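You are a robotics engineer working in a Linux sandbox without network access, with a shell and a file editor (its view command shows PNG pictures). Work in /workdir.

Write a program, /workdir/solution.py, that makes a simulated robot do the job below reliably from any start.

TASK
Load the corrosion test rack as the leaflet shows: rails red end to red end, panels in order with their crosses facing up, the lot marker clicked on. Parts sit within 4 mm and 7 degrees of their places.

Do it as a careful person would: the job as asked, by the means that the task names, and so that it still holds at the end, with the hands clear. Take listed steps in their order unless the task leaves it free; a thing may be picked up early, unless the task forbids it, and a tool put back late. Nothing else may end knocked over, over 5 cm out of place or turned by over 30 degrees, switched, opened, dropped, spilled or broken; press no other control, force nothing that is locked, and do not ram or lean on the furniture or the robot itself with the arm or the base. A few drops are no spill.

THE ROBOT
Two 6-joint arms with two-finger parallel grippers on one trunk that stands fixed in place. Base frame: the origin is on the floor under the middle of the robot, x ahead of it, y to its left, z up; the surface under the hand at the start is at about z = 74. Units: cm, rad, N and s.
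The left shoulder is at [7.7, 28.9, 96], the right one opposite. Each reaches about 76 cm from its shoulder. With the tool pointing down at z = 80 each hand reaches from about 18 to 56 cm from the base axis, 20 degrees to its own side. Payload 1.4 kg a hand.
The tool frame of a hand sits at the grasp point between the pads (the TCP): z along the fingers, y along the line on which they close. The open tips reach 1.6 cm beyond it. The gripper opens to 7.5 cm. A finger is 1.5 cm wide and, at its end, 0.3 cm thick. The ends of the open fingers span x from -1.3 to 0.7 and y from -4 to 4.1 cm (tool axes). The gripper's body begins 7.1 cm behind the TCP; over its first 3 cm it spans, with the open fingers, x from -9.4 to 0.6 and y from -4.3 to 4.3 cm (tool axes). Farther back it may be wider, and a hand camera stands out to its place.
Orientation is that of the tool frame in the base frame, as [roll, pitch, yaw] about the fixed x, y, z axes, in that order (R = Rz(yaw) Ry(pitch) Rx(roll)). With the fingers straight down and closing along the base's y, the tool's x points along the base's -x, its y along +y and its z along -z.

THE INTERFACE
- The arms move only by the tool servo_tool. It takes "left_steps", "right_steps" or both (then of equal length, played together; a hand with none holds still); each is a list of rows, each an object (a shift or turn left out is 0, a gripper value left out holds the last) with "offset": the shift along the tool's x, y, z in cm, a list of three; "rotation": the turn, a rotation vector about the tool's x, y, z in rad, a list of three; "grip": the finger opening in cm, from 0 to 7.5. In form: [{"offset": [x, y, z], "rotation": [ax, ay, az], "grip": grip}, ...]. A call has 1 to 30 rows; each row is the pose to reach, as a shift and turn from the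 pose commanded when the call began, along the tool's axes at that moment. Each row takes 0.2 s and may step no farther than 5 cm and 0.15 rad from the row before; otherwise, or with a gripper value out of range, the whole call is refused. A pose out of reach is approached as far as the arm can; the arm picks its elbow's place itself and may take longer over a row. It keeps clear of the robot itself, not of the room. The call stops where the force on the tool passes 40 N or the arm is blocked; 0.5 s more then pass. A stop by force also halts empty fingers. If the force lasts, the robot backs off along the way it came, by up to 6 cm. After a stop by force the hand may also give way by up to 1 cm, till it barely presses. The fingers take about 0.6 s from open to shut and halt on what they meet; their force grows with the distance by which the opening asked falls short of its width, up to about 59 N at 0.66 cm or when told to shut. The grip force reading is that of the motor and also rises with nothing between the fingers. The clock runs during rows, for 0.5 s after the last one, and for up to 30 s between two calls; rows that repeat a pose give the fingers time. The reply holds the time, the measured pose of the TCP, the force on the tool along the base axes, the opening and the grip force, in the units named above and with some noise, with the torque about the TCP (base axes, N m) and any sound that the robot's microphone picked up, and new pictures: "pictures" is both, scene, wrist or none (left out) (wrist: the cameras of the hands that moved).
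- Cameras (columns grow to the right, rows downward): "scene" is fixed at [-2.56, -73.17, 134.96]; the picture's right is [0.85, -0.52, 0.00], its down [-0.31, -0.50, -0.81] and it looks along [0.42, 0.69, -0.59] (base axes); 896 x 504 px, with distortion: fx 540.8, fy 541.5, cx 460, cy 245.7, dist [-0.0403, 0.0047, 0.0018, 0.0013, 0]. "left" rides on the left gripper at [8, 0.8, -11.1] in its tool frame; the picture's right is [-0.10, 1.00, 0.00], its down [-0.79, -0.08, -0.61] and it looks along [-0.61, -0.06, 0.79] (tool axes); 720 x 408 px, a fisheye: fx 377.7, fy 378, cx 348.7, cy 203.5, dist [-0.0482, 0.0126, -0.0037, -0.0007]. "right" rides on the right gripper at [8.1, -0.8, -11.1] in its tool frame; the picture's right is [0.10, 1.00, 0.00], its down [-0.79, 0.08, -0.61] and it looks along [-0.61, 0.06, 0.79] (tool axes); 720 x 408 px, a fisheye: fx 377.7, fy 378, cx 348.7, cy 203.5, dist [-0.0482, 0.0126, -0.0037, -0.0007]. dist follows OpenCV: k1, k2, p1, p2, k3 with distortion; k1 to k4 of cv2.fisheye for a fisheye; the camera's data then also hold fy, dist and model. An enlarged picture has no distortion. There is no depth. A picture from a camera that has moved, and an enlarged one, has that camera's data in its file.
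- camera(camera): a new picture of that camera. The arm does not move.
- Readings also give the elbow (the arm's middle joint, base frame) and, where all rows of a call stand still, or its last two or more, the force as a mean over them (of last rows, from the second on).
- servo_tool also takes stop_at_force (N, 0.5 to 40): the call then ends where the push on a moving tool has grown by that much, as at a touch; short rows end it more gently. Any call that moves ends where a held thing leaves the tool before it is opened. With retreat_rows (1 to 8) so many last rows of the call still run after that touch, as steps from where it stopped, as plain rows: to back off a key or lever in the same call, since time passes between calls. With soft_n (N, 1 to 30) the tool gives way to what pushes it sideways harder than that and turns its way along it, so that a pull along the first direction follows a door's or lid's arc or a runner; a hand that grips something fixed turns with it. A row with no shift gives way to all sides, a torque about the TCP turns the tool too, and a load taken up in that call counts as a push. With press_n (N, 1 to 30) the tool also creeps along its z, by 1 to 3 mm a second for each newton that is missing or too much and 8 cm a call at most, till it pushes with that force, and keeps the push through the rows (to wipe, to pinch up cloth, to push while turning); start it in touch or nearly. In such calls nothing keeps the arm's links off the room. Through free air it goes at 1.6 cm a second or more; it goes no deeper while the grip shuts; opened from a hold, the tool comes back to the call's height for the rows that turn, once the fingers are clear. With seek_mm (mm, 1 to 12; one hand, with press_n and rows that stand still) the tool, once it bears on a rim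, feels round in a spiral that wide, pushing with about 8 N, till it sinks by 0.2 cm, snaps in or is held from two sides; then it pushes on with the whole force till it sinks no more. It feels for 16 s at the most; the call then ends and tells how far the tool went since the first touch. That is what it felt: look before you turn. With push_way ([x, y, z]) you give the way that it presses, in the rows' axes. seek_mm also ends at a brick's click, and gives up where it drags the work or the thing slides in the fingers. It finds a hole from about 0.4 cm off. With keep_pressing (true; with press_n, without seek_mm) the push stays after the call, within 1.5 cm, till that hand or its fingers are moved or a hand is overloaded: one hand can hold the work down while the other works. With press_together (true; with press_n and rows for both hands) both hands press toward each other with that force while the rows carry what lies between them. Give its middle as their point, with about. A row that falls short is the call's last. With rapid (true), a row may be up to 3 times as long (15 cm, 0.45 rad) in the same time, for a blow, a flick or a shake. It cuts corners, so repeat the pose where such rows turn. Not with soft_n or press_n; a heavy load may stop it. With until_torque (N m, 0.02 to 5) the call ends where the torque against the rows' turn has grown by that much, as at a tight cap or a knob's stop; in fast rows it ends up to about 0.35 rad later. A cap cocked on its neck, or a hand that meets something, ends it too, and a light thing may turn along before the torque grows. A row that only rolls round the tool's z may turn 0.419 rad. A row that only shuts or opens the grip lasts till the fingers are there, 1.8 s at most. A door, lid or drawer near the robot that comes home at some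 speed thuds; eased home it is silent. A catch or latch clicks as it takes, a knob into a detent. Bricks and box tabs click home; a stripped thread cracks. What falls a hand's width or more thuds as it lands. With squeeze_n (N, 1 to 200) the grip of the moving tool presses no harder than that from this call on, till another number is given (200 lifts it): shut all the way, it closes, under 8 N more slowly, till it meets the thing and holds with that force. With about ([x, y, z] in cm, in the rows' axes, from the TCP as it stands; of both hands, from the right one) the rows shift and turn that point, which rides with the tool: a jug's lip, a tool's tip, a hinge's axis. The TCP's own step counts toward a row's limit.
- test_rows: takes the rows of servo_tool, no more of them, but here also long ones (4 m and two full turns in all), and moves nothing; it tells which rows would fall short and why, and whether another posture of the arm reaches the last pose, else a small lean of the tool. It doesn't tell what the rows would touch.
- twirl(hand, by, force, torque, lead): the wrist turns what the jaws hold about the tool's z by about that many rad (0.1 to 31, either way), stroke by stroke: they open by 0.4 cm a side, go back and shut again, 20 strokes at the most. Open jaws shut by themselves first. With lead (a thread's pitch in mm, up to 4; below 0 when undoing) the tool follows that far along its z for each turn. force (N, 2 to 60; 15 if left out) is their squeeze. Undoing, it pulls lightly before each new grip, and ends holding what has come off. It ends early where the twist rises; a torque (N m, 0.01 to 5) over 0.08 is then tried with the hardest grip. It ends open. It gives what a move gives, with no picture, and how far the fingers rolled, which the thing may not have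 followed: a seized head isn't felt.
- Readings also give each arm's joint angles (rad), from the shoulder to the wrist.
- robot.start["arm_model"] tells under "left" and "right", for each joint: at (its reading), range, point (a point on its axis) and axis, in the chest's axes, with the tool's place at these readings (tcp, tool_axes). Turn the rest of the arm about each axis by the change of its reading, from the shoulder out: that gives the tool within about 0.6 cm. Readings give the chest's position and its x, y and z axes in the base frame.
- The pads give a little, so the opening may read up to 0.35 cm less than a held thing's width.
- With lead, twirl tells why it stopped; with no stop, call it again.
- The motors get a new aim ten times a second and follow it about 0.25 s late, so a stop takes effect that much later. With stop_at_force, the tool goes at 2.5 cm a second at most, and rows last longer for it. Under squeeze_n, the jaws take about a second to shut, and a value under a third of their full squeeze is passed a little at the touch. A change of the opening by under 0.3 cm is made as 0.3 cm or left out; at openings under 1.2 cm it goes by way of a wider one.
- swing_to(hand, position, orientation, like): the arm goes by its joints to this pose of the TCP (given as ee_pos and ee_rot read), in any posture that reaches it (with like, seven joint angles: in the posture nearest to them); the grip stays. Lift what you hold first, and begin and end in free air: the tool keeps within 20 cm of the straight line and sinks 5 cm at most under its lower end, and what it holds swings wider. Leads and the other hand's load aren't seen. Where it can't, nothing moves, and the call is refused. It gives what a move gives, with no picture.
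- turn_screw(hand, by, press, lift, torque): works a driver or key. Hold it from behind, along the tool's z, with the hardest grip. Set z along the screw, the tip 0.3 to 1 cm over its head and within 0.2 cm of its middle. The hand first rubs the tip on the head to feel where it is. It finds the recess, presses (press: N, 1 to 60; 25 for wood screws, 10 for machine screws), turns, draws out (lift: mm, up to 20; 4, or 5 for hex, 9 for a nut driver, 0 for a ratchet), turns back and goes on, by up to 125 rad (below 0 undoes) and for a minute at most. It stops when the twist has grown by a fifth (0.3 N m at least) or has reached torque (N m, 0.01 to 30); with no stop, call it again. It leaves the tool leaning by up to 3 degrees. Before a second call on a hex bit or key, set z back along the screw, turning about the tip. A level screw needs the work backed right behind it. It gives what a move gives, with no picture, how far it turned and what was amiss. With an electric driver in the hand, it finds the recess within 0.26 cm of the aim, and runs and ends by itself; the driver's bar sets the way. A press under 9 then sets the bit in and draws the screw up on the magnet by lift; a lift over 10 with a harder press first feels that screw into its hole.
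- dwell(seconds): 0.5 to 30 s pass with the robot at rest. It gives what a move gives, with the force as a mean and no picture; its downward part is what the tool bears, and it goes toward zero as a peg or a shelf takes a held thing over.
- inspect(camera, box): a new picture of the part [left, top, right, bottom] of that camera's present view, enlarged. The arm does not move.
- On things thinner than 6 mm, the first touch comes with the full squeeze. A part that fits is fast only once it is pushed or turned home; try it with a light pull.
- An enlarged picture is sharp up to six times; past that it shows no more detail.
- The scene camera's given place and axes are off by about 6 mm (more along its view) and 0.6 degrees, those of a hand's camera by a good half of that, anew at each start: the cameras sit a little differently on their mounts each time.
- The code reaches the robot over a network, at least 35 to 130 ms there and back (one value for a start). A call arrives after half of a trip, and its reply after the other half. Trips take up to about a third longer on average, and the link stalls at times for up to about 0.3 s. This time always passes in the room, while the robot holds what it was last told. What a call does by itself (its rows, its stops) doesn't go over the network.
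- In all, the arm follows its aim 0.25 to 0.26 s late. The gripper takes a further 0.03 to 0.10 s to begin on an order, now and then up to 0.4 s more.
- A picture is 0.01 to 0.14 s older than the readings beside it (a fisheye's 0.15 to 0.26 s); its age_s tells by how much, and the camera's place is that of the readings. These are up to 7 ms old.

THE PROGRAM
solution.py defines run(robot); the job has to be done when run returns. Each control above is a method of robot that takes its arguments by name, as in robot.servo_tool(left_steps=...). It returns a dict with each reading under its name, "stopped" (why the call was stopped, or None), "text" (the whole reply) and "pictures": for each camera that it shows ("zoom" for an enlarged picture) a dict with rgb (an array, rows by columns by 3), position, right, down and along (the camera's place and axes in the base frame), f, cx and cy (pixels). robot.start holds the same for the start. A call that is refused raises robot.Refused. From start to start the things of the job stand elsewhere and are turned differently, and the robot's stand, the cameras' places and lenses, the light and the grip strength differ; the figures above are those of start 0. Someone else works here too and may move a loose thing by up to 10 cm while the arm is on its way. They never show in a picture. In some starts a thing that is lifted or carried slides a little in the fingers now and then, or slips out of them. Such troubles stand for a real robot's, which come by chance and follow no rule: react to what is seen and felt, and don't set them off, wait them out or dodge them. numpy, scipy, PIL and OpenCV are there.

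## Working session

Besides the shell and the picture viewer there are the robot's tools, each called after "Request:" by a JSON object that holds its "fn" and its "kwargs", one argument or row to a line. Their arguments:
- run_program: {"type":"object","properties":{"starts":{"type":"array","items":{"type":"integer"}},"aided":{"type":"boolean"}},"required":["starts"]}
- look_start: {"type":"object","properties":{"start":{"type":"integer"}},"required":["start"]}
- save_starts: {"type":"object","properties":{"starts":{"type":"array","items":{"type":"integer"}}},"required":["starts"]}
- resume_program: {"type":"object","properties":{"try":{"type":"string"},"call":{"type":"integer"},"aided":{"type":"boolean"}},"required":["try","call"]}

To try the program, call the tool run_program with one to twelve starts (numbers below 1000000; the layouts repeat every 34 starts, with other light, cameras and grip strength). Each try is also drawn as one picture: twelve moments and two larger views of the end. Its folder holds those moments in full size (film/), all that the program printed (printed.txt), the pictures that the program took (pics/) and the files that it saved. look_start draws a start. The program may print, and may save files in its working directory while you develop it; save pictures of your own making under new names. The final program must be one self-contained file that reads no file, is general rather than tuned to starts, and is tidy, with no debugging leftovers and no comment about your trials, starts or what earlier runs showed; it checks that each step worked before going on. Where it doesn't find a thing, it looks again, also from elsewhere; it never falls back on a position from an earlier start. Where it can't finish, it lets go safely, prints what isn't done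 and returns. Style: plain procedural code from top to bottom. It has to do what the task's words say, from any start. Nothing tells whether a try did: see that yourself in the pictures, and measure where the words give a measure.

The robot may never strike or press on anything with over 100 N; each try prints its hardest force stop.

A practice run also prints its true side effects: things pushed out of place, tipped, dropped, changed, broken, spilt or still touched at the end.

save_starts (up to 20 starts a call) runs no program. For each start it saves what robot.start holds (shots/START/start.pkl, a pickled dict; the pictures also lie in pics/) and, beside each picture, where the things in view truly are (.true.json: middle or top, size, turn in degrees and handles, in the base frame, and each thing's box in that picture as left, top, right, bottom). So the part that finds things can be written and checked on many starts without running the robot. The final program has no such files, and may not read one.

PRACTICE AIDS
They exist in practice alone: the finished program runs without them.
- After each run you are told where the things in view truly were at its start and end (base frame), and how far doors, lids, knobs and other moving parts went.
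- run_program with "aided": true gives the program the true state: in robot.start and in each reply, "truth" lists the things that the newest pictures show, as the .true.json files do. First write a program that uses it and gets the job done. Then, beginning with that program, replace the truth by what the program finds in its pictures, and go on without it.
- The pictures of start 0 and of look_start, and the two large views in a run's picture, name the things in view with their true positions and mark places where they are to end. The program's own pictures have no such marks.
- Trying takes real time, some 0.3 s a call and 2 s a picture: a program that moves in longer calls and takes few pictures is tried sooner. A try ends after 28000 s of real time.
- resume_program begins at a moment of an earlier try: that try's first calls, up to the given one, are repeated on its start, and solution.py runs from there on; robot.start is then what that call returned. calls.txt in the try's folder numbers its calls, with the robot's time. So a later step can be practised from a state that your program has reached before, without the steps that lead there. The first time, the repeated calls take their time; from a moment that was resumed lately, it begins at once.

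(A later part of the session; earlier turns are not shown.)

Request:
{"fn": "run_program", "kwargs": {
  "starts": [239,1047,1011,1055,340,341]
}}

```text
start 239: the program ran to its end; ended at 992 s after 644 calls; force stops 0; side effects: none; picture: runs/047_start239/film.png
truly, at the start (base frame, cm): panel rack base middle [47.4, -9.0, 77.4], turned -91.0 degrees; slotted rail middle [37.9, -8.9, 76.7], turned -91.0 degrees; slotted rail middle [56.9, -9.1, 76.7], turned 89.0 degrees; zinc plated test panel middle [48.1, -36.0, 78.9], turned 179.0 degrees; copper plated test panel middle [55.6, 9.9, 78.9], turned -1.0 degrees; black oxide test panel middle [55.2, -28.1, 78.9], turned 179.0 degrees; blue painted test panel middle [48.7, 18.0, 78.9], turned 179.0 degrees; yellow painted test panel middle [41.2, -27.9, 78.9], turned -1.0 degrees; green painted test panel middle [41.6, 10.1, 78.9], turned 179.0 degrees; lot marker middle [43.9, -34.7, 76.1], turned 103.0 degrees; corrosion test kit board middle [45.4, -9.0, 75.3], turned -91.0 degrees; black banana plug middle [55.2, -47.5, 74.6], turned -90.0 degrees; red banana plug middle [55.2, 29.5, 74.6], turned -90.0 degrees; black banana plug middle [55.2, -51.5, 74.6], turned -90.0 degrees; green banana plug middle [55.2, -56.0, 74.6], turned -90.0 degrees; red banana plug middle [55.2, 33.5, 74.6], turned -90.0 degrees
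truly, at the end (base frame, cm): panel rack base middle [47.4, -9.0, 77.4], turned -91.0 degrees; slotted rail middle [48.9, -9.0, 78.2], turned -91.0 degrees; slotted rail middle [45.9, -9.0, 78.2], turned -91.0 degrees; zinc plated test panel middle [47.5, -0.8, 81.5], turned -91.0 degrees; copper plated test panel middle [47.4, -3.7, 81.5], turned -91.0 degrees; black oxide test panel middle [47.4, -6.6, 81.5], turned -91.0 degrees; blue painted test panel middle [47.4, -9.5, 81.5], turned -91.0 degrees; yellow painted test panel middle [47.4, -12.4, 81.5], turned -91.0 degrees; green painted test panel middle [47.4, -15.3, 81.5], turned -91.0 degrees; lot marker middle [47.3, -20.4, 79.9], turned -72.0 degrees; yellow banana plug middle [55.2, 42.0, 74.6], turned -90.0 degrees
setback first rail the first rail did not go in
setback marker the marker lies otherwise than thought
setback marker the marker does not sit right

start 1047: the program ran to its end; ended at 739 s after 501 calls; force stops 0; side effects: none; picture: runs/047_start1047/film.png
truly, at the start (base frame, cm): panel rack base middle [42.8, -18.9, 77.4], turned 93.0 degrees; slotted rail middle [33.0, -14.7, 76.7], turned -91.0 degrees; slotted rail middle [52.0, -15.1, 76.7], turned 89.0 degrees; zinc plated test panel middle [42.9, -41.9, 78.9], turned 179.0 degrees; copper plated test panel middle [51.0, 3.9, 78.9], turned -1.0 degrees; black oxide test panel middle [50.1, -34.1, 78.9], turned 179.0 degrees; blue painted test panel middle [44.2, 12.1, 78.9], turned 179.0 degrees; yellow painted test panel middle [36.1, -33.8, 78.9], turned -1.0 degrees; green painted test panel middle [37.0, 4.2, 78.9], turned 179.0 degrees; lot marker middle [31.6, -54.9, 74.9], turned 89.0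 degrees; corrosion test kit board middle [40.5, -14.9, 75.3], turned -91.0 degrees; black banana plug middle [50.2, -52.5, 74.6], turned -90.0 degrees; black banana plug middle [50.2, -56.5, 74.6], turned -90.0 degrees; green banana plug middle [50.2, -61.0, 74.6], turned -90.0 degrees; red banana plug middle [50.2, 24.5, 74.6], turned -90.0 degrees; green banana plug middle [50.2, -65.0, 74.6], turned -90.0 degrees
truly, at the end (base frame, cm): panel rack base middle [42.9, -18.9, 77.4], turned 93.0 degrees; slotted rail middle [44.4, -18.8, 78.2], turned 93.0 degrees; slotted rail middle [41.3, -18.9, 78.2], turned 93.0 degrees; zinc plated test panel middle [43.2, -27.1, 81.5], turned 93.0 degrees; copper plated test panel middle [43.1, -24.2, 81.5], turned 93.0 degrees; black oxide test panel middle [43.0, -21.3, 81.5], turned 93.0 degrees; blue painted test panel middle [42.9, -18.4, 81.5], turned 93.0 degrees; yellow painted test panel middle [42.7, -15.5, 81.5], turned 93.0 degrees; green painted test panel middle [42.6, -12.6, 81.5], turned 93.0 degrees; lot marker middle [42.3, -7.5, 79.9], turned 157.0 degrees; black banana plug middle [50.2, -56.5, 74.6], turned -90.0 degrees; black banana plug middle [50.2, -52.5, 74.6], turned -90.0 degrees; green banana plug middle [50.2, -61.0, 74.6], turned -90.0 degrees; green banana plug middle [50.2, -65.0, 74.6], turned -90.0 degrees; yellow banana plug middle [50.2, 37.0, 74.6], turned -90.0 degrees

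start 1011: the program ran to its end; ended at 738 s after 483 calls; force stops 0; side effects: none; picture: runs/047_start1011/film.png
truly, at the start (base frame, cm): panel rack base middle [46.5, -14.0, 77.4], turned -90.0 degrees; slotted rail middle [37.0, -14.0, 76.7], turned -90.0 degrees; slotted rail middle [56.0, -14.0, 76.7], turned 90.0 degrees; zinc plated test panel middle [47.5, -41.0, 78.9], turned 180.0 degrees; copper plated test panel middle [54.5, 5.0, 78.9], turned 0.0 degrees; black oxide test panel middle [54.5, -33.0, 78.9], turned 180.0 degrees; blue painted test panel middle [47.5, 13.0, 78.9], turned 180.0 degrees; yellow painted test panel middle [40.5, -33.0, 78.9], turned 0.0 degrees; green painted test panel middle [40.5, 5.0, 78.9], turned 180.0 degrees; lot marker middle [41.9, -39.4, 76.1], turned 18.0 degrees; red banana plug middle [55.2, 24.5, 74.6], turned -90.0 degrees; red banana plug middle [55.2, 28.5, 74.6], turned -90.0 degrees; corrosion test kit board middle [44.5, -14.0, 75.3], turned -90.0 degrees; black banana plug middle [55.2, -52.5, 74.6], turned -90.0 degrees; yellow banana plug middle [55.2, 33.0, 74.6], turned -90.0 degrees; black banana plug middle [55.2, -56.5, 74.6], turned -90.0 degrees
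truly, at the end (base frame, cm): panel rack base middle [46.5, -14.1, 77.4], turned -90.0 degrees; slotted rail middle [45.0, -14.1, 78.2], turned -90.0 degrees; slotted rail middle [48.0, -14.1, 78.2], turned -90.0 degrees; zinc plated test panel middle [46.6, -5.8, 81.5], turned -90.0 degrees; copper plated test panel middle [46.7, -8.7, 81.5], turned -90.0 degrees; black oxide test panel middle [46.6, -11.6, 81.5], turned -90.0 degrees; blue painted test panel middle [46.5, -14.5, 81.5], turned -90.0 degrees; yellow painted test panel middle [46.7, -17.4, 81.5], turned -90.0 degrees; green painted test panel middle [46.7, -20.3, 81.5], turned -90.0 degrees; lot marker middle [46.5, -25.5, 79.9], turned -113.0 degrees; black banana plug middle [55.2, -56.5, 74.6], turned -90.0 degrees; black banana plug middle [55.2, -52.5, 74.6], turned -90.0 degrees; green banana plug middle [55.2, -61.0, 74.6], turned -90.0 degrees; green banana plug middle [55.2, -65.0, 74.6], turned -90.0 degrees

start 1055: the program ran to its end; ended at 809 s after 539 calls; force stops 0; side effects: none; picture: runs/047_start1055/film.png
truly, at the start (base frame, cm): panel rack base middle [47.4, -9.0, 77.4], turned -91.0 degrees; slotted rail middle [37.9, -8.9, 76.7], turned -91.0 degrees; slotted rail middle [56.9, -9.1, 76.7], turned 89.0 degrees; zinc plated test panel middle [48.1, -36.0, 78.9], turned 179.0 degrees; copper plated test panel middle [55.6, 9.9, 78.9], turned -1.0 degrees; black oxide test panel middle [55.2, -28.1, 78.9], turned 179.0 degrees; blue painted test panel middle [48.7, 18.0, 78.9], turned 179.0 degrees; yellow painted test panel middle [41.2, -27.9, 78.9], turned -1.0 degrees; green painted test panel middle [41.6, 10.1, 78.9], turned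 179.0 degrees; lot marker middle [43.9, -34.7, 76.1], turned 103.0 degrees; corrosion test kit board middle [45.4, -9.0, 75.3], turned -91.0 degrees; black banana plug middle [55.2, -47.5, 74.6], turned -90.0 degrees; red banana plug middle [55.2, 29.5, 74.6], turned -90.0 degrees; black banana plug middle [55.2, -51.5, 74.6], turned -90.0 degrees; green banana plug middle [55.2, -56.0, 74.6], turned -90.0 degrees; red banana plug middle [55.2, 33.5, 74.6], turned -90.0 degrees
truly, at the end (base frame, cm): panel rack base middle [47.3, -9.1, 77.4], turned -91.0 degrees; slotted rail middle [48.8, -9.2, 78.2], turned -91.0 degrees; slotted rail middle [45.8, -9.1, 78.2], turned -91.0 degrees; zinc plated test panel middle [47.4, -0.9, 81.5], turned -91.0 degrees; copper plated test panel middle [47.4, -3.8, 81.5], turned -91.0 degrees; black oxide test panel middle [47.3, -6.7, 81.5], turned -91.0 degrees; blue painted test panel middle [47.4, -9.6, 81.5], turned -91.0 degrees; yellow painted test panel middle [47.3, -12.5, 81.5], turned -91.0 degrees; green painted test panel middle [47.5, -15.4, 81.5], turned -91.0 degrees; lot marker middle [47.2, -20.5, 79.9], turned -78.0 degrees; green banana plug middle [55.2, -56.0, 74.6], turned -90.0 degrees; black banana plug middle [55.2, -51.5, 74.6], turned -90.0 degrees; green banana plug middle [55.2, -60.0, 74.6], turned -90.0 degrees; black banana plug middle [55.2, -47.5, 74.6], turned -90.0 degrees

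start 340: the program ran to its end; ended at 754 s after 488 calls; force stops 0; side effects: none; picture: runs/047_start340/film.png
truly, at the start (base frame, cm): panel rack base middle [41.8, -13.0, 77.4], turned -90.0 degrees; slotted rail middle [28.3, -15.3, 76.7], turned -78.0 degrees; slotted rail middle [58.6, -8.6, 74.4], turned 82.0 degrees; zinc plated test panel middle [42.6, -40.0, 78.9], turned 180.0 degrees; copper plated test panel middle [50.0, 5.9, 78.9], turned 0.0 degrees; black oxide test panel middle [49.7, -32.1, 78.9], turned 180.0 degrees; blue painted test panel middle [43.0, 14.0, 78.9], turned 180.0 degrees; yellow painted test panel middle [35.7, -32.0, 78.9], turned 0.0 degrees; green painted test panel middle [36.0, 6.0, 78.9], turned 180.0 degrees; lot marker middle [27.3, -44.2, 76.1], turned -47.0 degrees; corrosion test kit board middle [39.8, -13.0, 75.3], turned -90.0 degrees; red banana plug middle [50.2, 24.5, 74.6], turned -90.0 degrees; red banana plug middle [50.2, 28.5, 74.6], turned -90.0 degrees; yellow banana plug middle [50.2, 33.0, 74.6], turned -90.0 degrees; yellow banana plug middle [50.2, 37.0, 74.6], turned -90.0 degrees; red test lead middle [65.6, 26.5, 74.3]
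truly, at the end (base frame, cm): panel rack base middle [41.8, -13.2, 77.4], turned -90.0 degrees; slotted rail middle [43.3, -13.3, 78.2], turned -90.0 degrees; slotted rail middle [40.3, -13.3, 78.2], turned -90.0 degrees; zinc plated test panel middle [41.7, -5.0, 81.5], turned -90.0 degrees; copper plated test panel middle [41.9, -7.9, 81.5], turned -90.0 degrees; black oxide test panel middle [41.9, -10.8, 81.5], turned -90.0 degrees; blue painted test panel middle [41.8, -13.7, 81.5], turned -90.0 degrees; yellow painted test panel middle [41.8, -16.6, 81.5], turned -90.0 degrees; green painted test panel middle [41.9, -19.5, 81.5], turned -90.0 degrees; lot marker middle [41.8, -24.6, 79.9], turned -110.0 degrees; yellow banana plug middle [50.2, 37.0, 74.6], turned -90.0 degrees; yellow banana plug middle [50.2, 33.0, 74.6], turned -90.0 degrees

start 341: the program ran to its end; ended at 796 s after 507 calls; force stops 0; side effects: none; picture: runs/047_start341/film.png
truly, at the start (base frame, cm): panel rack base middle [47.4, -9.0, 77.4], turned -91.0 degrees; slotted rail middle [37.9, -8.9, 76.7], turned -91.0 degrees; slotted rail middle [56.9, -9.1, 76.7], turned 89.0 degrees; zinc plated test panel middle [48.1, -36.0, 78.9], turned 179.0 degrees; copper plated test panel middle [55.6, 9.9, 78.9], turned -1.0 degrees; black oxide test panel middle [55.2, -28.1, 78.9], turned 179.0 degrees; blue painted test panel middle [48.7, 18.0, 78.9], turned 179.0 degrees; yellow painted test panel middle [41.2, -27.9, 78.9], turned -1.0 degrees; green painted test panel middle [41.6, 10.1, 78.9], turned 179.0 degrees; lot marker middle [43.9, -34.7, 76.1], turned 103.0 degrees; corrosion test kit board middle [45.4, -9.0, 75.3], turned -91.0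 degrees; red banana plug middle [55.2, 29.5, 74.6], turned -90.0 degrees; red banana plug middle [55.2, 33.5, 74.6], turned -90.0 degrees; yellow banana plug middle [55.2, 38.0, 74.6], turned -90.0 degrees
truly, at the end (base frame, cm): panel rack base middle [47.4, -9.1, 77.4], turned -91.0 degrees; slotted rail middle [48.9, -9.2, 78.2], turned -91.0 degrees; slotted rail middle [45.9, -9.2, 78.2], turned -91.0 degrees; zinc plated test panel middle [47.5, -0.9, 81.5], turned -91.0 degrees; copper plated test panel middle [47.4, -3.8, 81.5], turned -91.0 degrees; black oxide test panel middle [47.5, -6.7, 81.5], turned -91.0 degrees; blue painted test panel middle [47.4, -9.6, 81.5], turned -91.0 degrees; yellow painted test panel middle [47.3, -12.5, 81.5], turned -91.0 degrees; green painted test panel middle [47.3, -15.4, 81.5], turned -91.0 degrees; lot marker middle [47.2, -20.5, 79.9], turned -79.0 degrees; yellow banana plug middle [55.2, 42.0, 74.6], turned -90.0 degrees
```

```bash
cd /workdir && cat lg ev sm && ./ev 047 239 22 | cut -c1-220
```

```text
#!/bin/bash
# lg run pattern
grep -h "${2:-STEP\|SET\|inserted\|seat check\|TEXT\|closing}" /workdir/runs/$1*/log.txt | cut -c1-${3:-150}
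#!/usr/bin/env python3
# ev RUN S [n] [which...]: the n log lines before each setback
import sys,re,glob
L=[re.sub(r' cpu.*','',l.rstrip()) for l in open(glob.glob('/workdir/runs/%s_start%s/log.txt'%(sys.argv[1],sys.argv[2]))[0])]
L=[l for l in L if re.search('STEP|SETBACK|match (?!base)|hold |ACC|stage|inserted|snap|seat check|TEXT|closing|search|guess',l)]
n=int(sys.argv[3]) if len(sys.argv)>3 else 12;k=0
for i,l in enumerate(L):
    if 'SETBACK' in l:
        if len(sys.argv)<5 or str(k) in sys.argv[4:]:
            out=[]
            for x in L[max(0,i-n):i+1]:
                x=re.sub(r' +',' ',x.strip());x=re.sub(r' baseerr.*| colours [\d.]+ \d+','',x)
                if ' snap ' in x:out.append('%s s%s%s'%(x.split()[0],x.split()[2],x.split()[4][0]+'z'*('zoom' in x)))
                else:out.append('  '+x.split(' ',1)[1][:150 if 'TEXT' not in x else 260])
            print('\n'.join(out),'\n')
        k+=1
#!/usr/bin/env python3
import sys,glob,cv2,os
import numpy as np
ims=[]
for a in sys.argv[2:]:
    s_,n=a.split(':');d=glob.glob('/workdir/runs/%s_start%s'%(sys.argv[1],s_))[0]
    im=cv2.imread('%s/s%03d.jpg'%(d,int(n)));s=408/im.shape[0];im=cv2.resize(im,None,fx=s,fy=s,interpolation=cv2.INTER_AREA)[:,:720]
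    im=np.pad(im,((0,408-im.shape[0]),(0,720-im.shape[1]),(0,0)));cv2.putText(im,a,(5,20),0,.7,(0,0,255),2);ims.append(im)
if len(ims)%2 and len(ims)>1:ims.append(0*ims[0])
if os.path.exists('/workdir/my/m.png'):os.remove('/workdir/my/m.png')
cv2.imwrite('/workdir/my/m.png',np.vstack([np.hstack(ims[k:k+2]) for k in range(0,len(ims),2)]))
  match first rail edges 0.7 0.76 85.0 [0. 0. 0.01 0.03 0.01 0.03]
  hold first rail [ 0.01 -0. 0.03 -0. 0.22 -0.03] there [True] 1
  stage 0 [0.92 0.11 2.85] [ 1. -2.74 -0.11] error 0.94
80.4 s10r
88.8 s11l
88.8 s12lz
  match first rail edges 0.67 0.69 80.0 [ 0.01 0.01 0.01 -0. 0.02 0.02]
  match first rail edges 0.56 0.68 386.0 [-0.01 0.36 0.13 -0.22 0.02 -0.07]
  hold first rail [-0.34 -0. -0.21 -0.11 0.44 -0. ] there [True, True] 2
  stage 1 [-0.14 0. 1.3 ] [-0.09 -0.46 0.04] error 0.14
102.0 s13r
  match first rail edges 0.68 0.75 80.0 [ 0. -0.01 -0. -0. 0.01 0.01]
  hold first rail [-0.33 -0.01 -0.21 -0.01 0.44 -0.01] there [True] 1
  stage 2 [-0.23 -0.03 0.02] [-0.17 0.1 0.11] error 0.23
105.5 s14r
  match first rail edges 0.69 0.77 80.0 [ 0. -0.01 -0. -0.02 0.01 0.01]
  hold first rail [-0.33 -0.01 -0.2 -0.01 0.46 -0.01] there [True] 1
  stage 3 [-0.02 0.04 0.03] [ 0.2 -0.04 0.04] error 0.05
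108.5 s15r
  match first rail edges 0.68 0.76 80.0 [ 0.01 0. 0. -0.02 0.02 -0. ]
  hold first rail [-0.33 -0.01 -0.2 -0.02 0.48 -0. ] there [True] 1
  inserted [-0.01 -0.02 2.3 ] [0.45 2.4 0.17]
  SETBACK the first rail did not go in 

  match green edges 0.68 0.7 70.0 [ 0.01 0.01 0.01 -0.01 -0.01 -0.03]
  hold green [ 0. 0.01 -0.05 0.03 0.09 0.02] there [True] 1
  stage 2 [-0.03 -0.1 0.04] [-0.07 0.05 0.13] error 0.11
786.0 s137l
  match green edges 0.73 0.72 70.0 [ 0.01 0.01 0. -0.03 -0.02 -0.03]
  hold green [-0.01 0.01 -0.06 0.04 0.08 0.01] there [True] 1
  stage 3 [ 0.06 -0.06 0.17] [ 0.01 -0.05 0.09] error 0.09
792.0 s138l
  match green edges 0.68 0.72 67.0 [-0. 0. 0. -0.05 0.01 -0.03]
  hold green [-0.01 0.01 -0.06 0.05 0.1 -0.01] there [True] 1
  inserted [-0.06 0.04 0.04] [ 0.08 0.15 -0.34]
797.3 s139l
797.3 s140sz
  match green edges 0.77 0.84 201.0 [ 0.18 -0.14 -0.21 -0.61 0.09 -0.43]
  seat check green True [ 0.2 -0.1 -0.22] 0.66 spread 0.18 2
815.7 s141r
815.7 s142rz
  match green edges 0.76 0.75 138.0 [ 0.07 -0.04 -0.02 0. 0.03 -0.26]
  seat check green True [ 0.08 -0.04 -0.02] 0.13 spread 0.19 1
  STEP marker pick right 0.74 1.8 [ 0.72 0. -0.69 -0.58 0. 0.71]
823.0 s143r
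  match marker edges 0.41 0.64 100.0 [ 0.05 0.36 0.02 -0.01 -0.07 -21.51]
  SETBACK the marker lies otherwise than thought 

  hold marker [ 0.33 0. -0.15 -0.03 0.54 -0.04] there [True, True] 2
  stage 1 [-0.1 0.09 1.25] [-0.19 0.15 -0.39] error 0.14
874.5 s152r
  match marker edges 0.58 0.61 75.0 [-0. 0.01 0. -0.09 -0.01 0. ]
  hold marker [ 0.34 -0. -0.14 -0.01 0.45 -0.01] there [True] 1
  stage 2 [-0.13 -0.08 0.05] [0.27 0.04 0.12] error 0.15
878.0 s153r
  match marker edges 0.57 0.6 76.0 [-0. -0. -0. -0.05 -0.01 0. ]
  hold marker [ 0.34 -0. -0.14 -0. 0.4 -0.01] there [True] 1
  stage 3 [-0.05 0.12 -0.09] [-0.26 0.06 -0.21] error 0.13
881.7 s154r
  match marker edges 0.58 0.6 76.0 [-0. 0. 0. -0.05 -0.01 0. ]
  hold marker [ 0.34 -0. -0.14 -0. 0.35 -0.01] there [True] 1
  stage 4 [-0.04 -0.03 0.13] [ 0.05 0.07 -0.19] error 0.05
886.1 s155r
  match marker edges 0.61 0.63 78.0 [-0. -0.01 -0. -0.03 -0.01 0. ]
  hold marker [ 0.34 -0. -0.15 -0. 0.32 -0.01] there [True] 1
  inserted [ 0.05 -0.04 0.23] [ 0.23 -0.68 0.1 ]
891.9 s156r
891.9 s157sz
  match marker edges 0.44 0.6 145.0 [ 0.14 -0.03 -0.09 -6.01 -3.79 1.55]
  seat check marker True [ 0.14 -0.03 -0.09] 7.09 spread 0.16 2
  SETBACK the marker does not sit right 
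```

View /workdir/runs/047_start239/film.png

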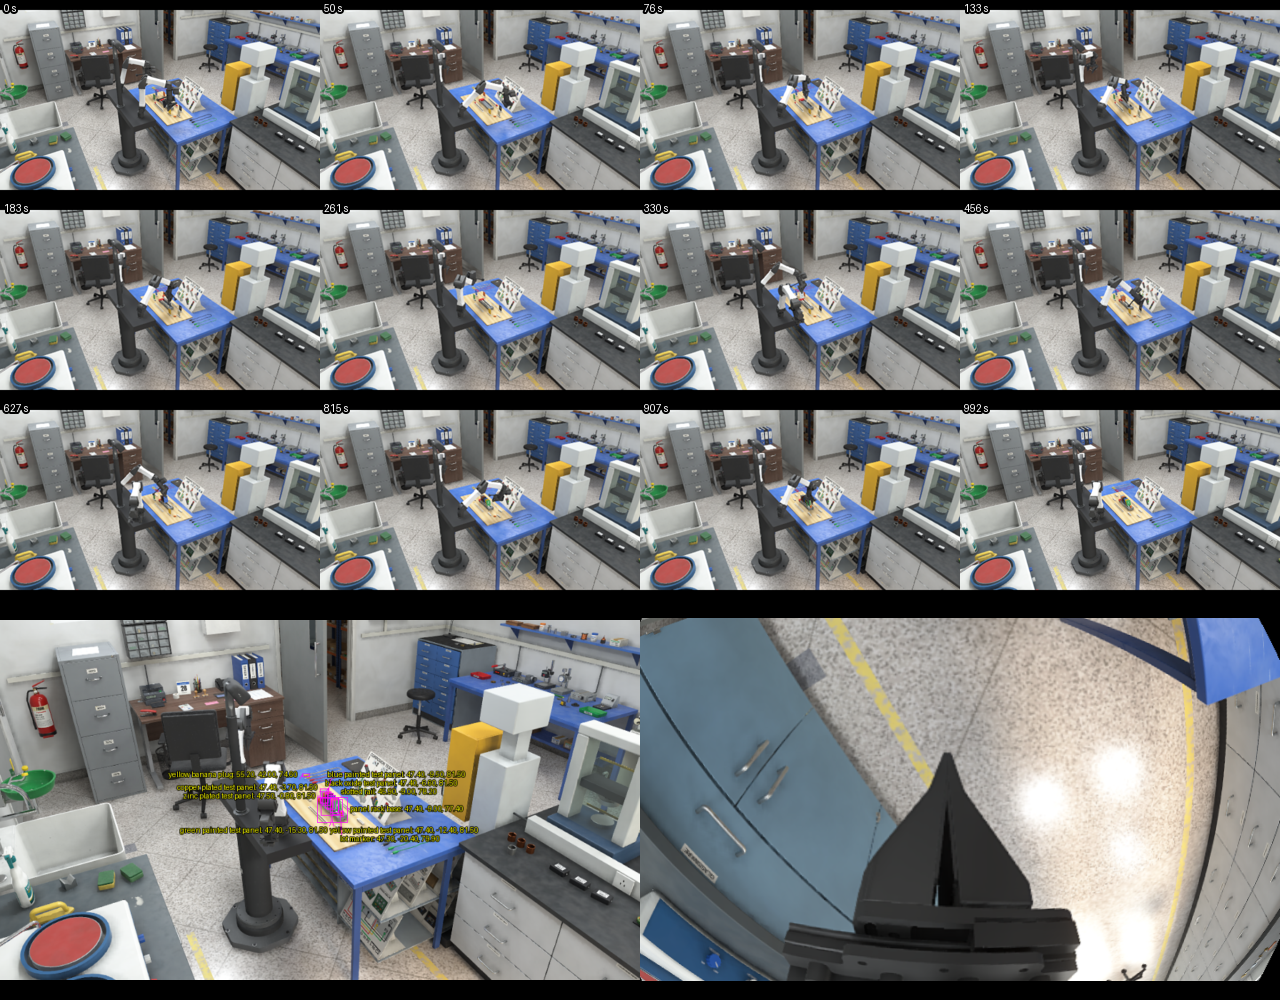

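```bash
cd /workdir && awk '$1+0<190' runs/047_start239/log.txt | sed 's/ cpu.*//' | tr -s ' ' | cut -c1-170 | head -120
```

```text
 1.6 grip left 2.5 None op 2.46 F [ 1.1 -0.2 0. ] 0.1
 1.6 mount left 2.5 [0.69] [ 8.33 0.56 -11.21]
 3.4 grip left 7.5 None op 7.5 F [-1.1 0. -0.4] 0.0
 3.4 mount left 7.5 [0.78] [ 8.52 0.56 -11.58]
 5.2 grip right 2.5 None op 2.53 F [-0.2 -0.1 0.1] 0.0
 5.2 mount right 2.5 [0.74] [ 7.9 -0.59 -11.31]
 6.9 grip right 7.5 None op 7.48 F [ 1. -0.1 1. ] 0.2
 6.9 mount right 7.5 [0.79] [ 7.91 -0.6 -11.33]
 6.9 board [0.6, 0.38] [46.9 -3.21 -0. ]
 6.9 anchor left 0.25 [0. 0. 0.] [ 0.27 -0.17 1.77]
 6.9 anchor right 0.37 [0. 0. 0.] [ 2.62 2.96 -1.42]
 6.9 anchor left 0.3 [ 5.22 -1.69 -0. ] [ 3.68 0.88 -2.39]
 6.9 anchor right 0.35 [ 5.22 -1.69 -0. ] [ 4.92 1.72 -2.38]
 6.9 anchor left 0.76 [ 3.25 7.64 -0. ] [1.98 7.27 0.13]
 6.9 anchor right 0.76 [ 3.25 7.64 -0. ] [2.32 6.1 0.03]
 6.9 locate scene 0.54 
 6.9 locate scene 0.55 
 6.9 locate scene 0.54 
 6.9 locate left 0.67 [-0.18 0.65 0.17 1.59 2.75 -0.14]
 6.9 tint left [-0.02 0.02 0. ] 1063
 6.9 locate right 0.67 [ 0.19 -0.48 0.01 -1.66 -2.34 -0.25]
 6.9 tint right [-0.01 -0.01 0. ] 753
 6.9 leaflet 0.72 [22.6 -5.64 -1.21] [ 0. 0. -0.06]
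 16.6 servo left 16 F [1.8 3.9 1.7] op 7.5 lag [ 0.02 -0.12 0.01 0.21 0.21 -0.14]
 21.1 servo right 18 F [-0.7 -2.1 1.3] op 7.48 lag [-0.06 0.03 0.01 -0.07 -0.01 0.28]
 21.1 locate scene 0.55 
 21.1 locate scene 0.56 
 21.1 locate scene 0.55 
 21.1 tint scene [-0.01 -0.01 0. ] 30
 21.1 snap 1 look scene
 21.1 zoom scene 0.4 [-0.1 0.46 0.5 ]
 21.1 snap 2 zoom scene
 21.1 zoom scene 0.4 [0.15 0.01 0.09]
 21.1 snap 3 zoom scene
 21.1 zoom scene 0.41 [0.02 0.23 0.31]
 21.1 snap 4 zoom scene
 21.1 holder zinc 0.87 True
 21.1 holder copper 0.87 True
 21.1 holder black 0.66 True
 21.1 holder blue 0.9 True
 21.1 holder yellow 0.84 True
 21.1 holder green 0.97 True
 21.1 guess base [ 47.54 -10.02 77.32] [-0.02 0. 1. ] edges 0.74 colours 0.99
 21.1 guess base [ 47.55 -10.01 77.31] [-0.01 0. 1. ] edges 0.73 colours 0.99
 21.1 guess base [46.74 -7.26 77.3 ] [-0. -0. 1.] edges 0.27 colours 0.59
 21.1 guess first rail [57.32 -8.9 77. ] [0. 0. 1.] edges 0.67 colours 0.95
 21.1 guess first rail [57.32 -8.9 77. ] [0. 0. 1.] edges 0.67 colours 0.95
 21.1 guess first rail [58.18 -6.02 75.61] [0. 1. 0.] edges 0.34 colours 0.75
 21.1 guess second rail [37.97 -8.9 76.94] [-0. 0. 1.] edges 0.68 colours 0.96
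 21.1 guess second rail [38.24 -6.32 75.58] [-0. 1. 0.] edges 0.43 colours 0.89
 21.1 guess second rail [47.49 -5.83 77.01] [-0. -0. 1.] edges 0.21 colours 0.52
 21.1 guess marker [ 44. -35.75 76.1 ] [-1. -0. 0.] edges 0.75 colours 1.0
 21.1 guess marker [ 44. -35.74 76.1 ] [-1. -0. 0.] edges 0.75 colours 1.0
 21.1 guess marker [ 43.98 -35.72 76.1 ] [-1. -0. 0.] edges 0.74 colours 1.0
 21.1 marks zinc [None, None, None, None]
 21.1 marks zinc [None, 0.213, None, 0.01]
 21.1 marks zinc [None, None, None, None]
 21.1 marks zinc [None, 0.005, None, 0.297]
 21.1 marks zinc [None, 0.003, None, 0.319]
 21.1 marks zinc [None, 0.003, None, 0.268]
 21.1 marks copper [None, 0.002, None, 0.004]
 21.1 marks copper [None, None, None, None]
 21.1 marks copper [None, None, None, None]
 21.1 marks copper [None, 0.004, None, 0.003]
 21.1 marks copper [None, 0.003, None, 0.007]
 21.1 marks copper [None, 0.005, None, 0.01]
 21.1 marks black [None, None, None, None]
 21.1 marks black [None, None, None, None]
 21.1 marks black [None, None, None, None]
 21.1 marks black [None, 0.021, None, 0.37]
 21.1 marks black [None, 0.02, None, 0.451]
 21.1 marks black [None, 0.008, None, 0.409]
 21.1 marks blue [None, 0.3, None, 0.006]
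 21.1 marks blue [None, None, None, None]
 21.1 marks blue [None, None, None, None]
 21.1 marks blue [None, None, None, 0.013]
 21.1 marks blue [None, 0.344, None, 0.014]
 21.1 marks blue [None, 0.356, None, 0.011]
 21.1 marks yellow [None, None, None, None]
 21.1 marks yellow [None, 0.004, None, 0.003]
 21.1 marks yellow [None, None, None, None]
 21.1 marks yellow [None, 0.002, None, 0.006]
 21.1 marks yellow [None, 0.004, None, 0.003]
 21.1 marks yellow [None, 0.005, None, 0.007]
 21.1 marks green [None, 0.287, None, 0.014]
 21.1 marks green [None, None, None, None]
 21.1 marks green [None, None, None, None]
 21.1 marks green [None, 0.308, None, 0.008]
 21.1 marks green [None, 0.318, None, 0.009]
 21.1 marks green [None, 0.314, None, 0.01]
 21.1 marks marker [None, None]
 21.1 marks marker [None, None]
 21.1 marks marker [None, None]
 21.1 marks marker [0.207, 0.003]
 21.1 marks marker [None, None]
 21.1 marks marker [0.095, 0.001]
 21.1 THING board [47.76 -8.75 75.6 ] [0. 0. 0.06] False 0.0
 21.1 THING leaflet [ 76.66 -14.85 80.97] [ 0.03 0. -3.25] False 0.0
 21.1 THING zinc [ 48.55 -35.75 78.95] [ -0.09 180.01 0. ] True [ 5. 0. -1. 0.]
 21.1 THING copper [55.51 10.26 78.95] [0. 0. 0.06] True [ 0. -4. 0. -4.]
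 21.1 THING black [ 55.55 -27.74 78.95] [ -0.09 180.01 0. ] True [ 6. 0. -2.3 0. ]
 21.1 THING blue [48.5 18.25 78.95] [ -0. -0. -179.96] True [ 6. 0. -3.74 0. ]
 21.1 THING yellow [ 41.55 -27.75 78.95] [0. 0. 0.06] True [ 0. -4. 0. -4.]
 21.1 THING green [41.51 10.25 78.95] [ -0. -0. -179.96] True [ 8. 0. -3.86 0. ]
 21.1 THING base [ 47.54 -10.02 77.32] [ 0.86 0.5 -89.66] False 0.0
 21.1 THING first rail [57.32 -8.9 77. ] [ 0.1 -0.07 89.92] False 0.0
 21.1 THING second rail [37.97 -8.9 76.94] [ 0.07 0.04 -90.09] False 0.0
 21.1 THING marker [ 44. -35.74 76.1 ] [-102.76 39.51 102.77] True [ 3.82 -2. ]
 21.1 STEP first rail pick right 2.41 0.8 [ 0.26 0. -0.97 5.83 0. 2.64]
 43.0 grip right 2.6 None op 2.62 F [-0.9 0.9 0. ] 0.2
 49.6 servo right 28 F [-3. 1.5 -1. ] op 2.62 lag [-0.08 0.04 0.07 -0.13 0. 0.11]
 53.8 servo right 17 F [-3.1 -0.3 0.5] op 2.62 lag [ 0.05 0.04 0.02 0.13 0.15 -0. ]
 53.8 locate right 0.52 [-0.73 0.67 0.45 0.46 -3.26 -0.21]
 53.8 locate right 0.52 [-0.75 0.67 0.48 0.44 -3.41 -0.2 ]
 53.8 locate right 0.79 [-0.67 0.73 -0.25 0.09 -1.42 -0.13]
 53.8 snap 5 look right
 53.8 match first rail edges 0.72 0.73 239.0 colours 0.92 24 [-0.26 0.12 -0. -0.01 -0.01 0.09]
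 56.5 servo right 5 F [-5.4 -1.5 0.2] op 2.62 lag [-0.05 -0.01 -0.01 -0.15 0.05 -0.07]
 56.5 locate right 0.62 [-0.08 0.03 0.11 0.18 -0.33 0.3 ]
 56.5 snap 6 look right
```

```bash
cd /workdir && cat src/75_look.py
```

```text
# ---------------------------------------------------------------- looking

LOOKOUTS = [(x, y, 3) for x, y in ((0, -22), (0, 22), (0, 0), (-14, -35), (-14, 35), (14, -25), (14, 25), (-16, 0))]  # on the board


def new_view(camera, picture=None):
    """A view, with the pose that its camera is expected to have."""
    picture = picture or STATE['robot'].camera(camera=camera)['pictures'][camera]
    if camera == 'scene':
        return make_view(camera, picture, STATE['scene']['pose'] if 'scene' in STATE else given_pose(picture))
    return make_view(camera, picture, tool_pose(camera) @ ARMS[camera]['mount'])


def calibrate(hand):
    """Finds how the camera truly sits on a hand, from where it shows the fingers."""
    doubt = doubt_of(0.25, 0.003)
    for opening in (2.5, 7.5):
        set_grip(hand, opening, 3)
        view = new_view(hand)
        fingers = [body for body in view['robot'] if body['name'] == hand + ' fingers']
        motion, found, _, left = fit([view], fingers, view['pose'][:3, 3], doubt)
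        if found[0] > 0.4:
            ARMS[hand]['mount'], doubt = inv(motion @ tool_pose(hand)) @ view['pose'], 2 * left
        log('mount', hand, opening, found, ARMS[hand]['mount'][:3, 3])  #DBG
    ARMS[hand]['order'] = ARMS[hand]['read']
    return dict(view, pose=tool_pose(hand) @ ARMS[hand]['mount'])


def locate(view):
    """Corrects a view by the things that stand still; a hand's view so tells where that hand truly is."""
    camera, best = view['camera'], (0.5, None)
    if camera == 'scene':
        doubt, pivot = doubt_of(0.05, 0.001), None
    else:
        doubt, pivot = reading_doubt(camera), tool_pose(camera)[:3, 3]
    for still, widening, handicap in ((None, 1, 0), (None, 9, 0.02), ([THINGS['board']], 2, 0.08)):
        if best[0] < 0.62:
            trial = dict(view, robot=[dict(body) for body in view['robot']])
            match = align_camera(trial, widening * doubt, pivot, still)
            log(' locate', camera, match, change_of(tool_pose(camera), trial['pose'] @ inv(ARMS[camera]['mount'])) * [1, 1, 1, 57, 57, 57] if camera in ARMS else '')  #DBG
            best = max(best, (match - handicap, trial), key=lambda result: result[0])
    if best[1]:
        view.update(best[1], located=True)
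        if camera not in TINTS:
            learn_tint(view)
        if camera == 'scene':
            STATE['scene'] = view
        else:
            learn_error(camera, view['pose'] @ inv(ARMS[camera]['mount']))
    return view['located']


def look(camera):
    view = new_view(camera)
    locate(view)
    snap('look', view)  #DBG
    return view


def close_up(view, point, radius):
    """An enlarged view of a point, from a camera that has not moved since the given view; none if it is out of sight."""
    pixel = project(view, point[None])[0]
    if not inside(view, pixel, 10):
        return []
    half = np.clip(radius * view['focal'][0] / norm(point - view['pose'][:3, 3]), 55, 190)
    pixel = np.clip(pixel, half + 1, view['size'] - half - 1)
    picture = STATE['robot'].inspect(camera=view['camera'], box=[int(v) for v in (*pixel - half, *pixel + half)])['pictures']['zoom']
    zoom = make_view(view['camera'], picture, view['pose'] @ inv(view['given']) @ given_pose(picture))
    trial = dict(zoom, camera=None)
    match = align_camera(trial, doubt_of(0.12, 0.001), point)
    log(' zoom', view['camera'], match, (trial['pose'] @ inv(zoom['pose']) @ frame(point))[:3, 3] - point)  #DBG
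    zoom.update(pose=trial['pose'] if match > 0.5 else zoom['pose'], located=match > 0.5 or view['located'])
    snap('zoom', zoom)  #DBG
    return [zoom]


def believe(views, thing, narrow, wide, margin=0.07):
    """Takes on the better of two fits, each given as a share of edges, a count of points and a pose.

    Tells whether the thing is there, or None where the views show too little of it."""
    edges, points, pose = narrow
    if wide[0] > edges + margin and wide[1] > 40:
        shown = sum(len(visible_edges(view, [dict(thing, pose=wide[2])])[0]) for view in views)
        before = sum(len(visible_edges(view, [thing])[0]) for view in views)
        if (wide[0] - 0.3) * min(shown / max(before, 1), 1) > edges - 0.3 + margin:
            edges, points, pose = wide
    colours, count = paint_share(views, dict(thing, pose=pose))
    log('  match', thing['name'], 'edges', narrow[0], wide[0], points, 'colours', colours, count, change_of(thing['pose'], pose) * [1, 1, 1, 57, 57, 57])  #DBG
    if edges > 0.6 or (edges > 0.48 and (colours > 0.3 or count < 20)):
        thing['pose'] = pose
        return True
    return False if points > 40 else None


def spread_of(thing, doubt):
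    """How far a part's corners may be off within a doubt."""
    return np.sqrt(np.trace(doubt[:3, :3]) + np.trace(doubt[3:, 3:]) * {'marker': 0.2, 'panel': 4}.get(thing['kind'], 3) ** 2)


def examine(name, views):
    """Refines the pose of a thing at rest, and tells whether it is still about there."""
    thing, fits = THINGS[name], []
    flat = name == 'base' and base_is_steady()
    for shift, tilt in ((0.12, 0.003), (0.5, 0.003 if flat else 0.03)):
        trial = dict(thing)
        match = adjust(views, trial, shift, shift / {'marker': 1.5, 'panel': 4}.get(thing['kind'], 10), tilt)
        fits.append((*match, level(trial['pose']) if flat else trial['pose']))
    there = believe(views, thing, *fits)
    carry_along()
    return there


def is_gone(name, *views):
    """Whether the hands' views miss a thing. Glare can hide its edges, so the scene camera and the last search have a say."""
    thing, lost = THINGS[name], STATE['lost']
    if examine(name, views) is not False:
        return False
    found_again = lost.get('name') == name and norm(middle_of(lost) - middle_of(thing)) < 0.5
    return not (found_again and paint_share(views, thing)[0] > 0.6 or examine(name, close_up(STATE['scene'], middle_of(thing), 8)))


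def notice_changes(view):
    """Checks that a view does not show bare ground where a loose thing should be."""
    for name, thing in list(THINGS.items()):
        if view['located'] and name not in ('board', 'leaflet') and not thing['hand'] and not thing['seated']:
            pixels, seen = showing(view, thing, *spots_of(thing)[:2])
            bare = sample(painted(view, 'wood') | painted(view, 'table') & (name != 'blue'), pixels[seen])
            if bare.sum() > max(15, 0.6 * len(bare)) and is_gone(name, view):
                lose(name)


def between_pads(hold, grasp):
    """The nearest hold that the pads allow: a part can only slide and swing between them."""
    slip = hold @ grasp
    return frame(slip[:3, 3] * (1, 0, 1), turn_of(slip) * Y) @ inv(grasp)


def fit_slip(views, thing, slide, swing):
    """Fits a held part within a doubt: gives the share of edges, the count of points, the pose and the spread that is left."""
    tool = tool_pose(thing['hand'])
    doubt = doubt_of(np.array([slide, 0.03, slide]), np.array([0.005, swing, 0.005]), tool)
    motion, found, counts, left = fit(views, [thing], apply(tool, [(0, 0, 1)])[0], doubt)
    return found[0] * min(1, counts[0] / 15), counts[0], motion @ thing['pose'], spread_of(thing, left)


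def fit_far_slip(view, thing, swing):
    """Fits a held part from a start that has slid out and swung in the fingers; such a fit counts for less."""
    pads = tool_pose(thing['hand']) @ frame(Z)
    pose = pads @ frame(0.5 * Z, swing * Y) @ inv(pads) @ thing['pose']
    for doubt in ((0.7, 0.08), (0.3, 0.05), (0.2, 0.03)):
        edges, points, pose, spread = fit_slip([view], dict(thing, pose=pose), *doubt)
    return (edges - 0.05) * (points > 40), points, pose, spread


def follow_slip(view, thing):
    """Fits a held part as having stayed put or as having slipped, and tells whether it is there.

    The less the view pins it down, the better a far slip has to match before it is believed."""
    own = view['camera'] == thing['hand']
    doubts = [(0.06, 0.01), (0.2, 0.05), (0.5, 0.15)] + ([] if own else [(0.9, 0.06), (0.9, 0.3)])
    fits = [fit_slip([view], thing, *doubt) for doubt in doubts]
    if fits[0][0] < 0.45 and max(result[0] for result in fits) < 0.7:
        fits += [fit_far_slip(view, thing, swing) for swing in (-0.45, -0.2, 0.2, 0.45)]
    colours = [paint_share([view], dict(thing, pose=pose))[0] for _, _, pose, _ in fits]
    best = max(range(1, len(fits)), key=lambda k: fits[k][0] - 0.03 * (k > 1) - (colours[k] < colours[0] - 0.25))
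    margin = np.interp(fits[2][3], (0.1, 0.18, 0.24), (0.02, 0.07, 0.25 if own else 0.1))
    return believe([view], thing, fits[0][:3], fits[best][:3], margin)


def check_hold(name, views):
    """Refines how a part sits in the fingers, and tells whether it is there, by the last view that shows enough of it.

    The views are taken one by one, as a small offset between them would pass for a swing."""
    thing = THINGS[name]
    tool = tool_pose(thing['hand'])
    thing['pose'] = tool @ between_pads(thing['hold'], thing['grasp'])
    there = [verdict for verdict in (follow_slip(view, thing) for view in views) if verdict is not None]
    if len(there) > 1 and all(there):
        thing['pose'] = fit_slip(views, thing, 0.15, 0.001)[2]
    thing['hold'] = inv(tool) @ thing['pose']
    log('  hold', name, change_of(np.eye(4), thing['hold'] @ thing['grasp']) * [1, 1, 1, 57, 57, 57], 'there', there, len(views))  #DBG
    accuracy(name)  #DBG
    return there[-1] if there else None


def park(hand):
    """Takes an arm out of the way, to its side or behind, whichever hides less from the scene camera."""
    side, eye = SIDE[hand], STATE['scene']['pose'][:3, 3]
    goals = frame([(20, 55 * side, 98), (-7, 53 * side, 99)], np.outer([1.0, 2.1], side * Z)) @ frame(turn=np.pi * Y)
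    rays = unit(apply(THINGS['board']['pose'], [(x, y, 3) for x in range(-18, 19, 6) for y in range(-36, 37, 6)]) - eye)
    centres, radii = arm_balls(hand, solve(hand, goals)[0], hand_balls(2))
    hidden = (norm(np.cross(centres[:, :, None] - eye, rays), axis=-1) < radii[:, None] + 3).any(1).mean(1)
    goal = goals[np.argmin(hidden + [0, 0.03])]
    if apart(tool_pose(hand), goal)[0] > 4:
        travel(hand, goal)


def look_at(point, facing=Z):
    """A view of a point from a free hand, if one can get there."""
    for hand in sorted(HANDS, key=lambda hand: norm(arm_axis(hand) - point)):
        if not load_of(hand):
            if not load_of(OTHER[hand]) and norm(tool_pose(OTHER[hand])[:3, 3] - point) < 35:
                park(OTHER[hand])
            if any(try_travel(hand, goal) for goal in vantages(hand, point, facing)[:12:3]):
                return [look(hand)]
    return []


def side_views(thing):
    """An enlarged view of a part, from a free hand that faces it. Of a held marker it also shows what lies below."""
    facing = thing['pose'][:3, 0]
    if thing['hand']:  # a held part can only swing about the line between the pads
        facing = tool_pose(thing['hand'])[:3, 1]
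        facing = unit(facing + 0.9 * thing['pose'][:3, 0] * (thing['kind'] == 'panel'))
    point = middle_of(thing) - 2.5 * Z * bool(thing['hand'] and thing['kind'] == 'marker')
    size = np.ptp(thing['shape']['points'], axis=0).max() / 2 + 6
    return [zoom for view in look_at(point, facing) if view['located'] for zoom in close_up(view, middle_of(thing) - 2 * Z, size)]


def missing():
    return [name for name in ('base',) + RAILS + ('marker',) + PANELS if name not in THINGS]


def spot_missing(views, least):
    """Enters the missing things that the views show. One that was lost is first looked for where it was."""
    views, lost = [view for view in views if view['located']], STATE['lost']
    if not views:
        return
    if lost.get('name') in missing() and not lost['hand'] and (lost['seated'] or lost['kind'] == 'base'):
        THINGS[lost['name']] = lost
        if not examine(lost['name'], views):
            del THINGS[lost['name']]
        carry_along()
    spot_in_holders(views)
    for name in missing():
        spot(name, views, least, middle_of(lost) if lost else None, [lost['pose']] if lost.get('name') == name and not lost['hand'] else [])
        carry_along()


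def search():
    """Looks for the things that are missing, from ever more places. The fewer the views, the better a match has to be."""
    places, lost = list(apply(THINGS['board']['pose'], LOOKOUTS)), STATE['lost']
    if lost:
        near = middle_of(lost) * (1, 1, 0) + places[0] * Z
        places = [near] + sorted(places, key=lambda place: norm(place - near))
    for hand in HANDS:
        park(hand)
        if not load_of(hand):
            set_grip(hand, 7.5)
    scene = look('scene')
    for place in places:
        views = close_up(scene, place, 16) if missing() else []
        for side, least in ((0, 1.1), (1.2, 1.0), (-1.2, 0.7)) if place is places[0] else ((0, 0.85),):
            if missing():
                log('search', missing(), place)  #DBG
                views += look_at(place, unit(Z + side * Y))
                spot_missing(views + [scene], least)
    STATE['last seen'] = []
    if missing():
        raise Stuck('cannot find: ' + ', '.join(missing()))


def make_sure_of(name, visits):
    """Looks more closely until it is plain which way round a panel or the marker lies."""
    thing = THINGS[name]
    for visit in range(visits + 1):
        if not thing['sure'] and thing['kind'] in ('panel', 'marker'):
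            views = side_views(thing) if visit else close_up(STATE['scene'], middle_of(thing), 5)
            if views and (check_hold(name, views) if thing['hand'] else examine(name, views)):
                read_marks(views, thing)


def survey(robot):
    """Gets to know the arms and finds the board, the leaflet and the parts."""
    STATE.update({'robot': robot, 'setbacks': 0, 'lost': {}, 'last seen': [], 'put aside': []})
    for hand in HANDS:
        ARMS[hand] = dict(normal=np.eye(22), sum=np.zeros(22), model=np.zeros(22), fix=np.eye(4), rest=np.zeros(6))
    note(robot.start)
    for hand, arm in ARMS.items():
        arm['mount'] = inv(arm['read']) @ given_pose(robot.start['pictures'][hand])
    views = [new_view('scene', robot.start['pictures']['scene'])] + [calibrate(hand) for hand in HANDS]
    others = [(28, 32, 103), (22, 48, 103), (32, 14, 105)]
    while not spot_board(views, 0.51 + 0.05 * len(others)):
        if not others:
            raise Stuck('cannot find the board')
        x, y, z = others.pop(0)
        for hand in HANDS:
            travel(hand, frame((x, y * SIDE[hand], z), (np.pi - 0.25) * Y))
        views = [new_view(camera) for camera in ('scene',) + HANDS]
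    STATE['scene'] = views[0]
    views = [view for view in views if locate(view)]
    leaflet_seen = spot_leaflet(views)
    for hand in HANDS:
        park(hand)
    views = [view for view in views if view['fisheye']] + [look('scene')]
    if not leaflet_seen:
        spot_leaflet(views)
    views += [zoom for place in apply(THINGS['board']['pose'], LOOKOUTS[:3]) for zoom in close_up(views[-1], place, 18)]
    spot_missing(views, 0.9)
    for name in ORDER:
        if name in THINGS:
            read_marks(views, THINGS[name])
            make_sure_of(name, 0)
```

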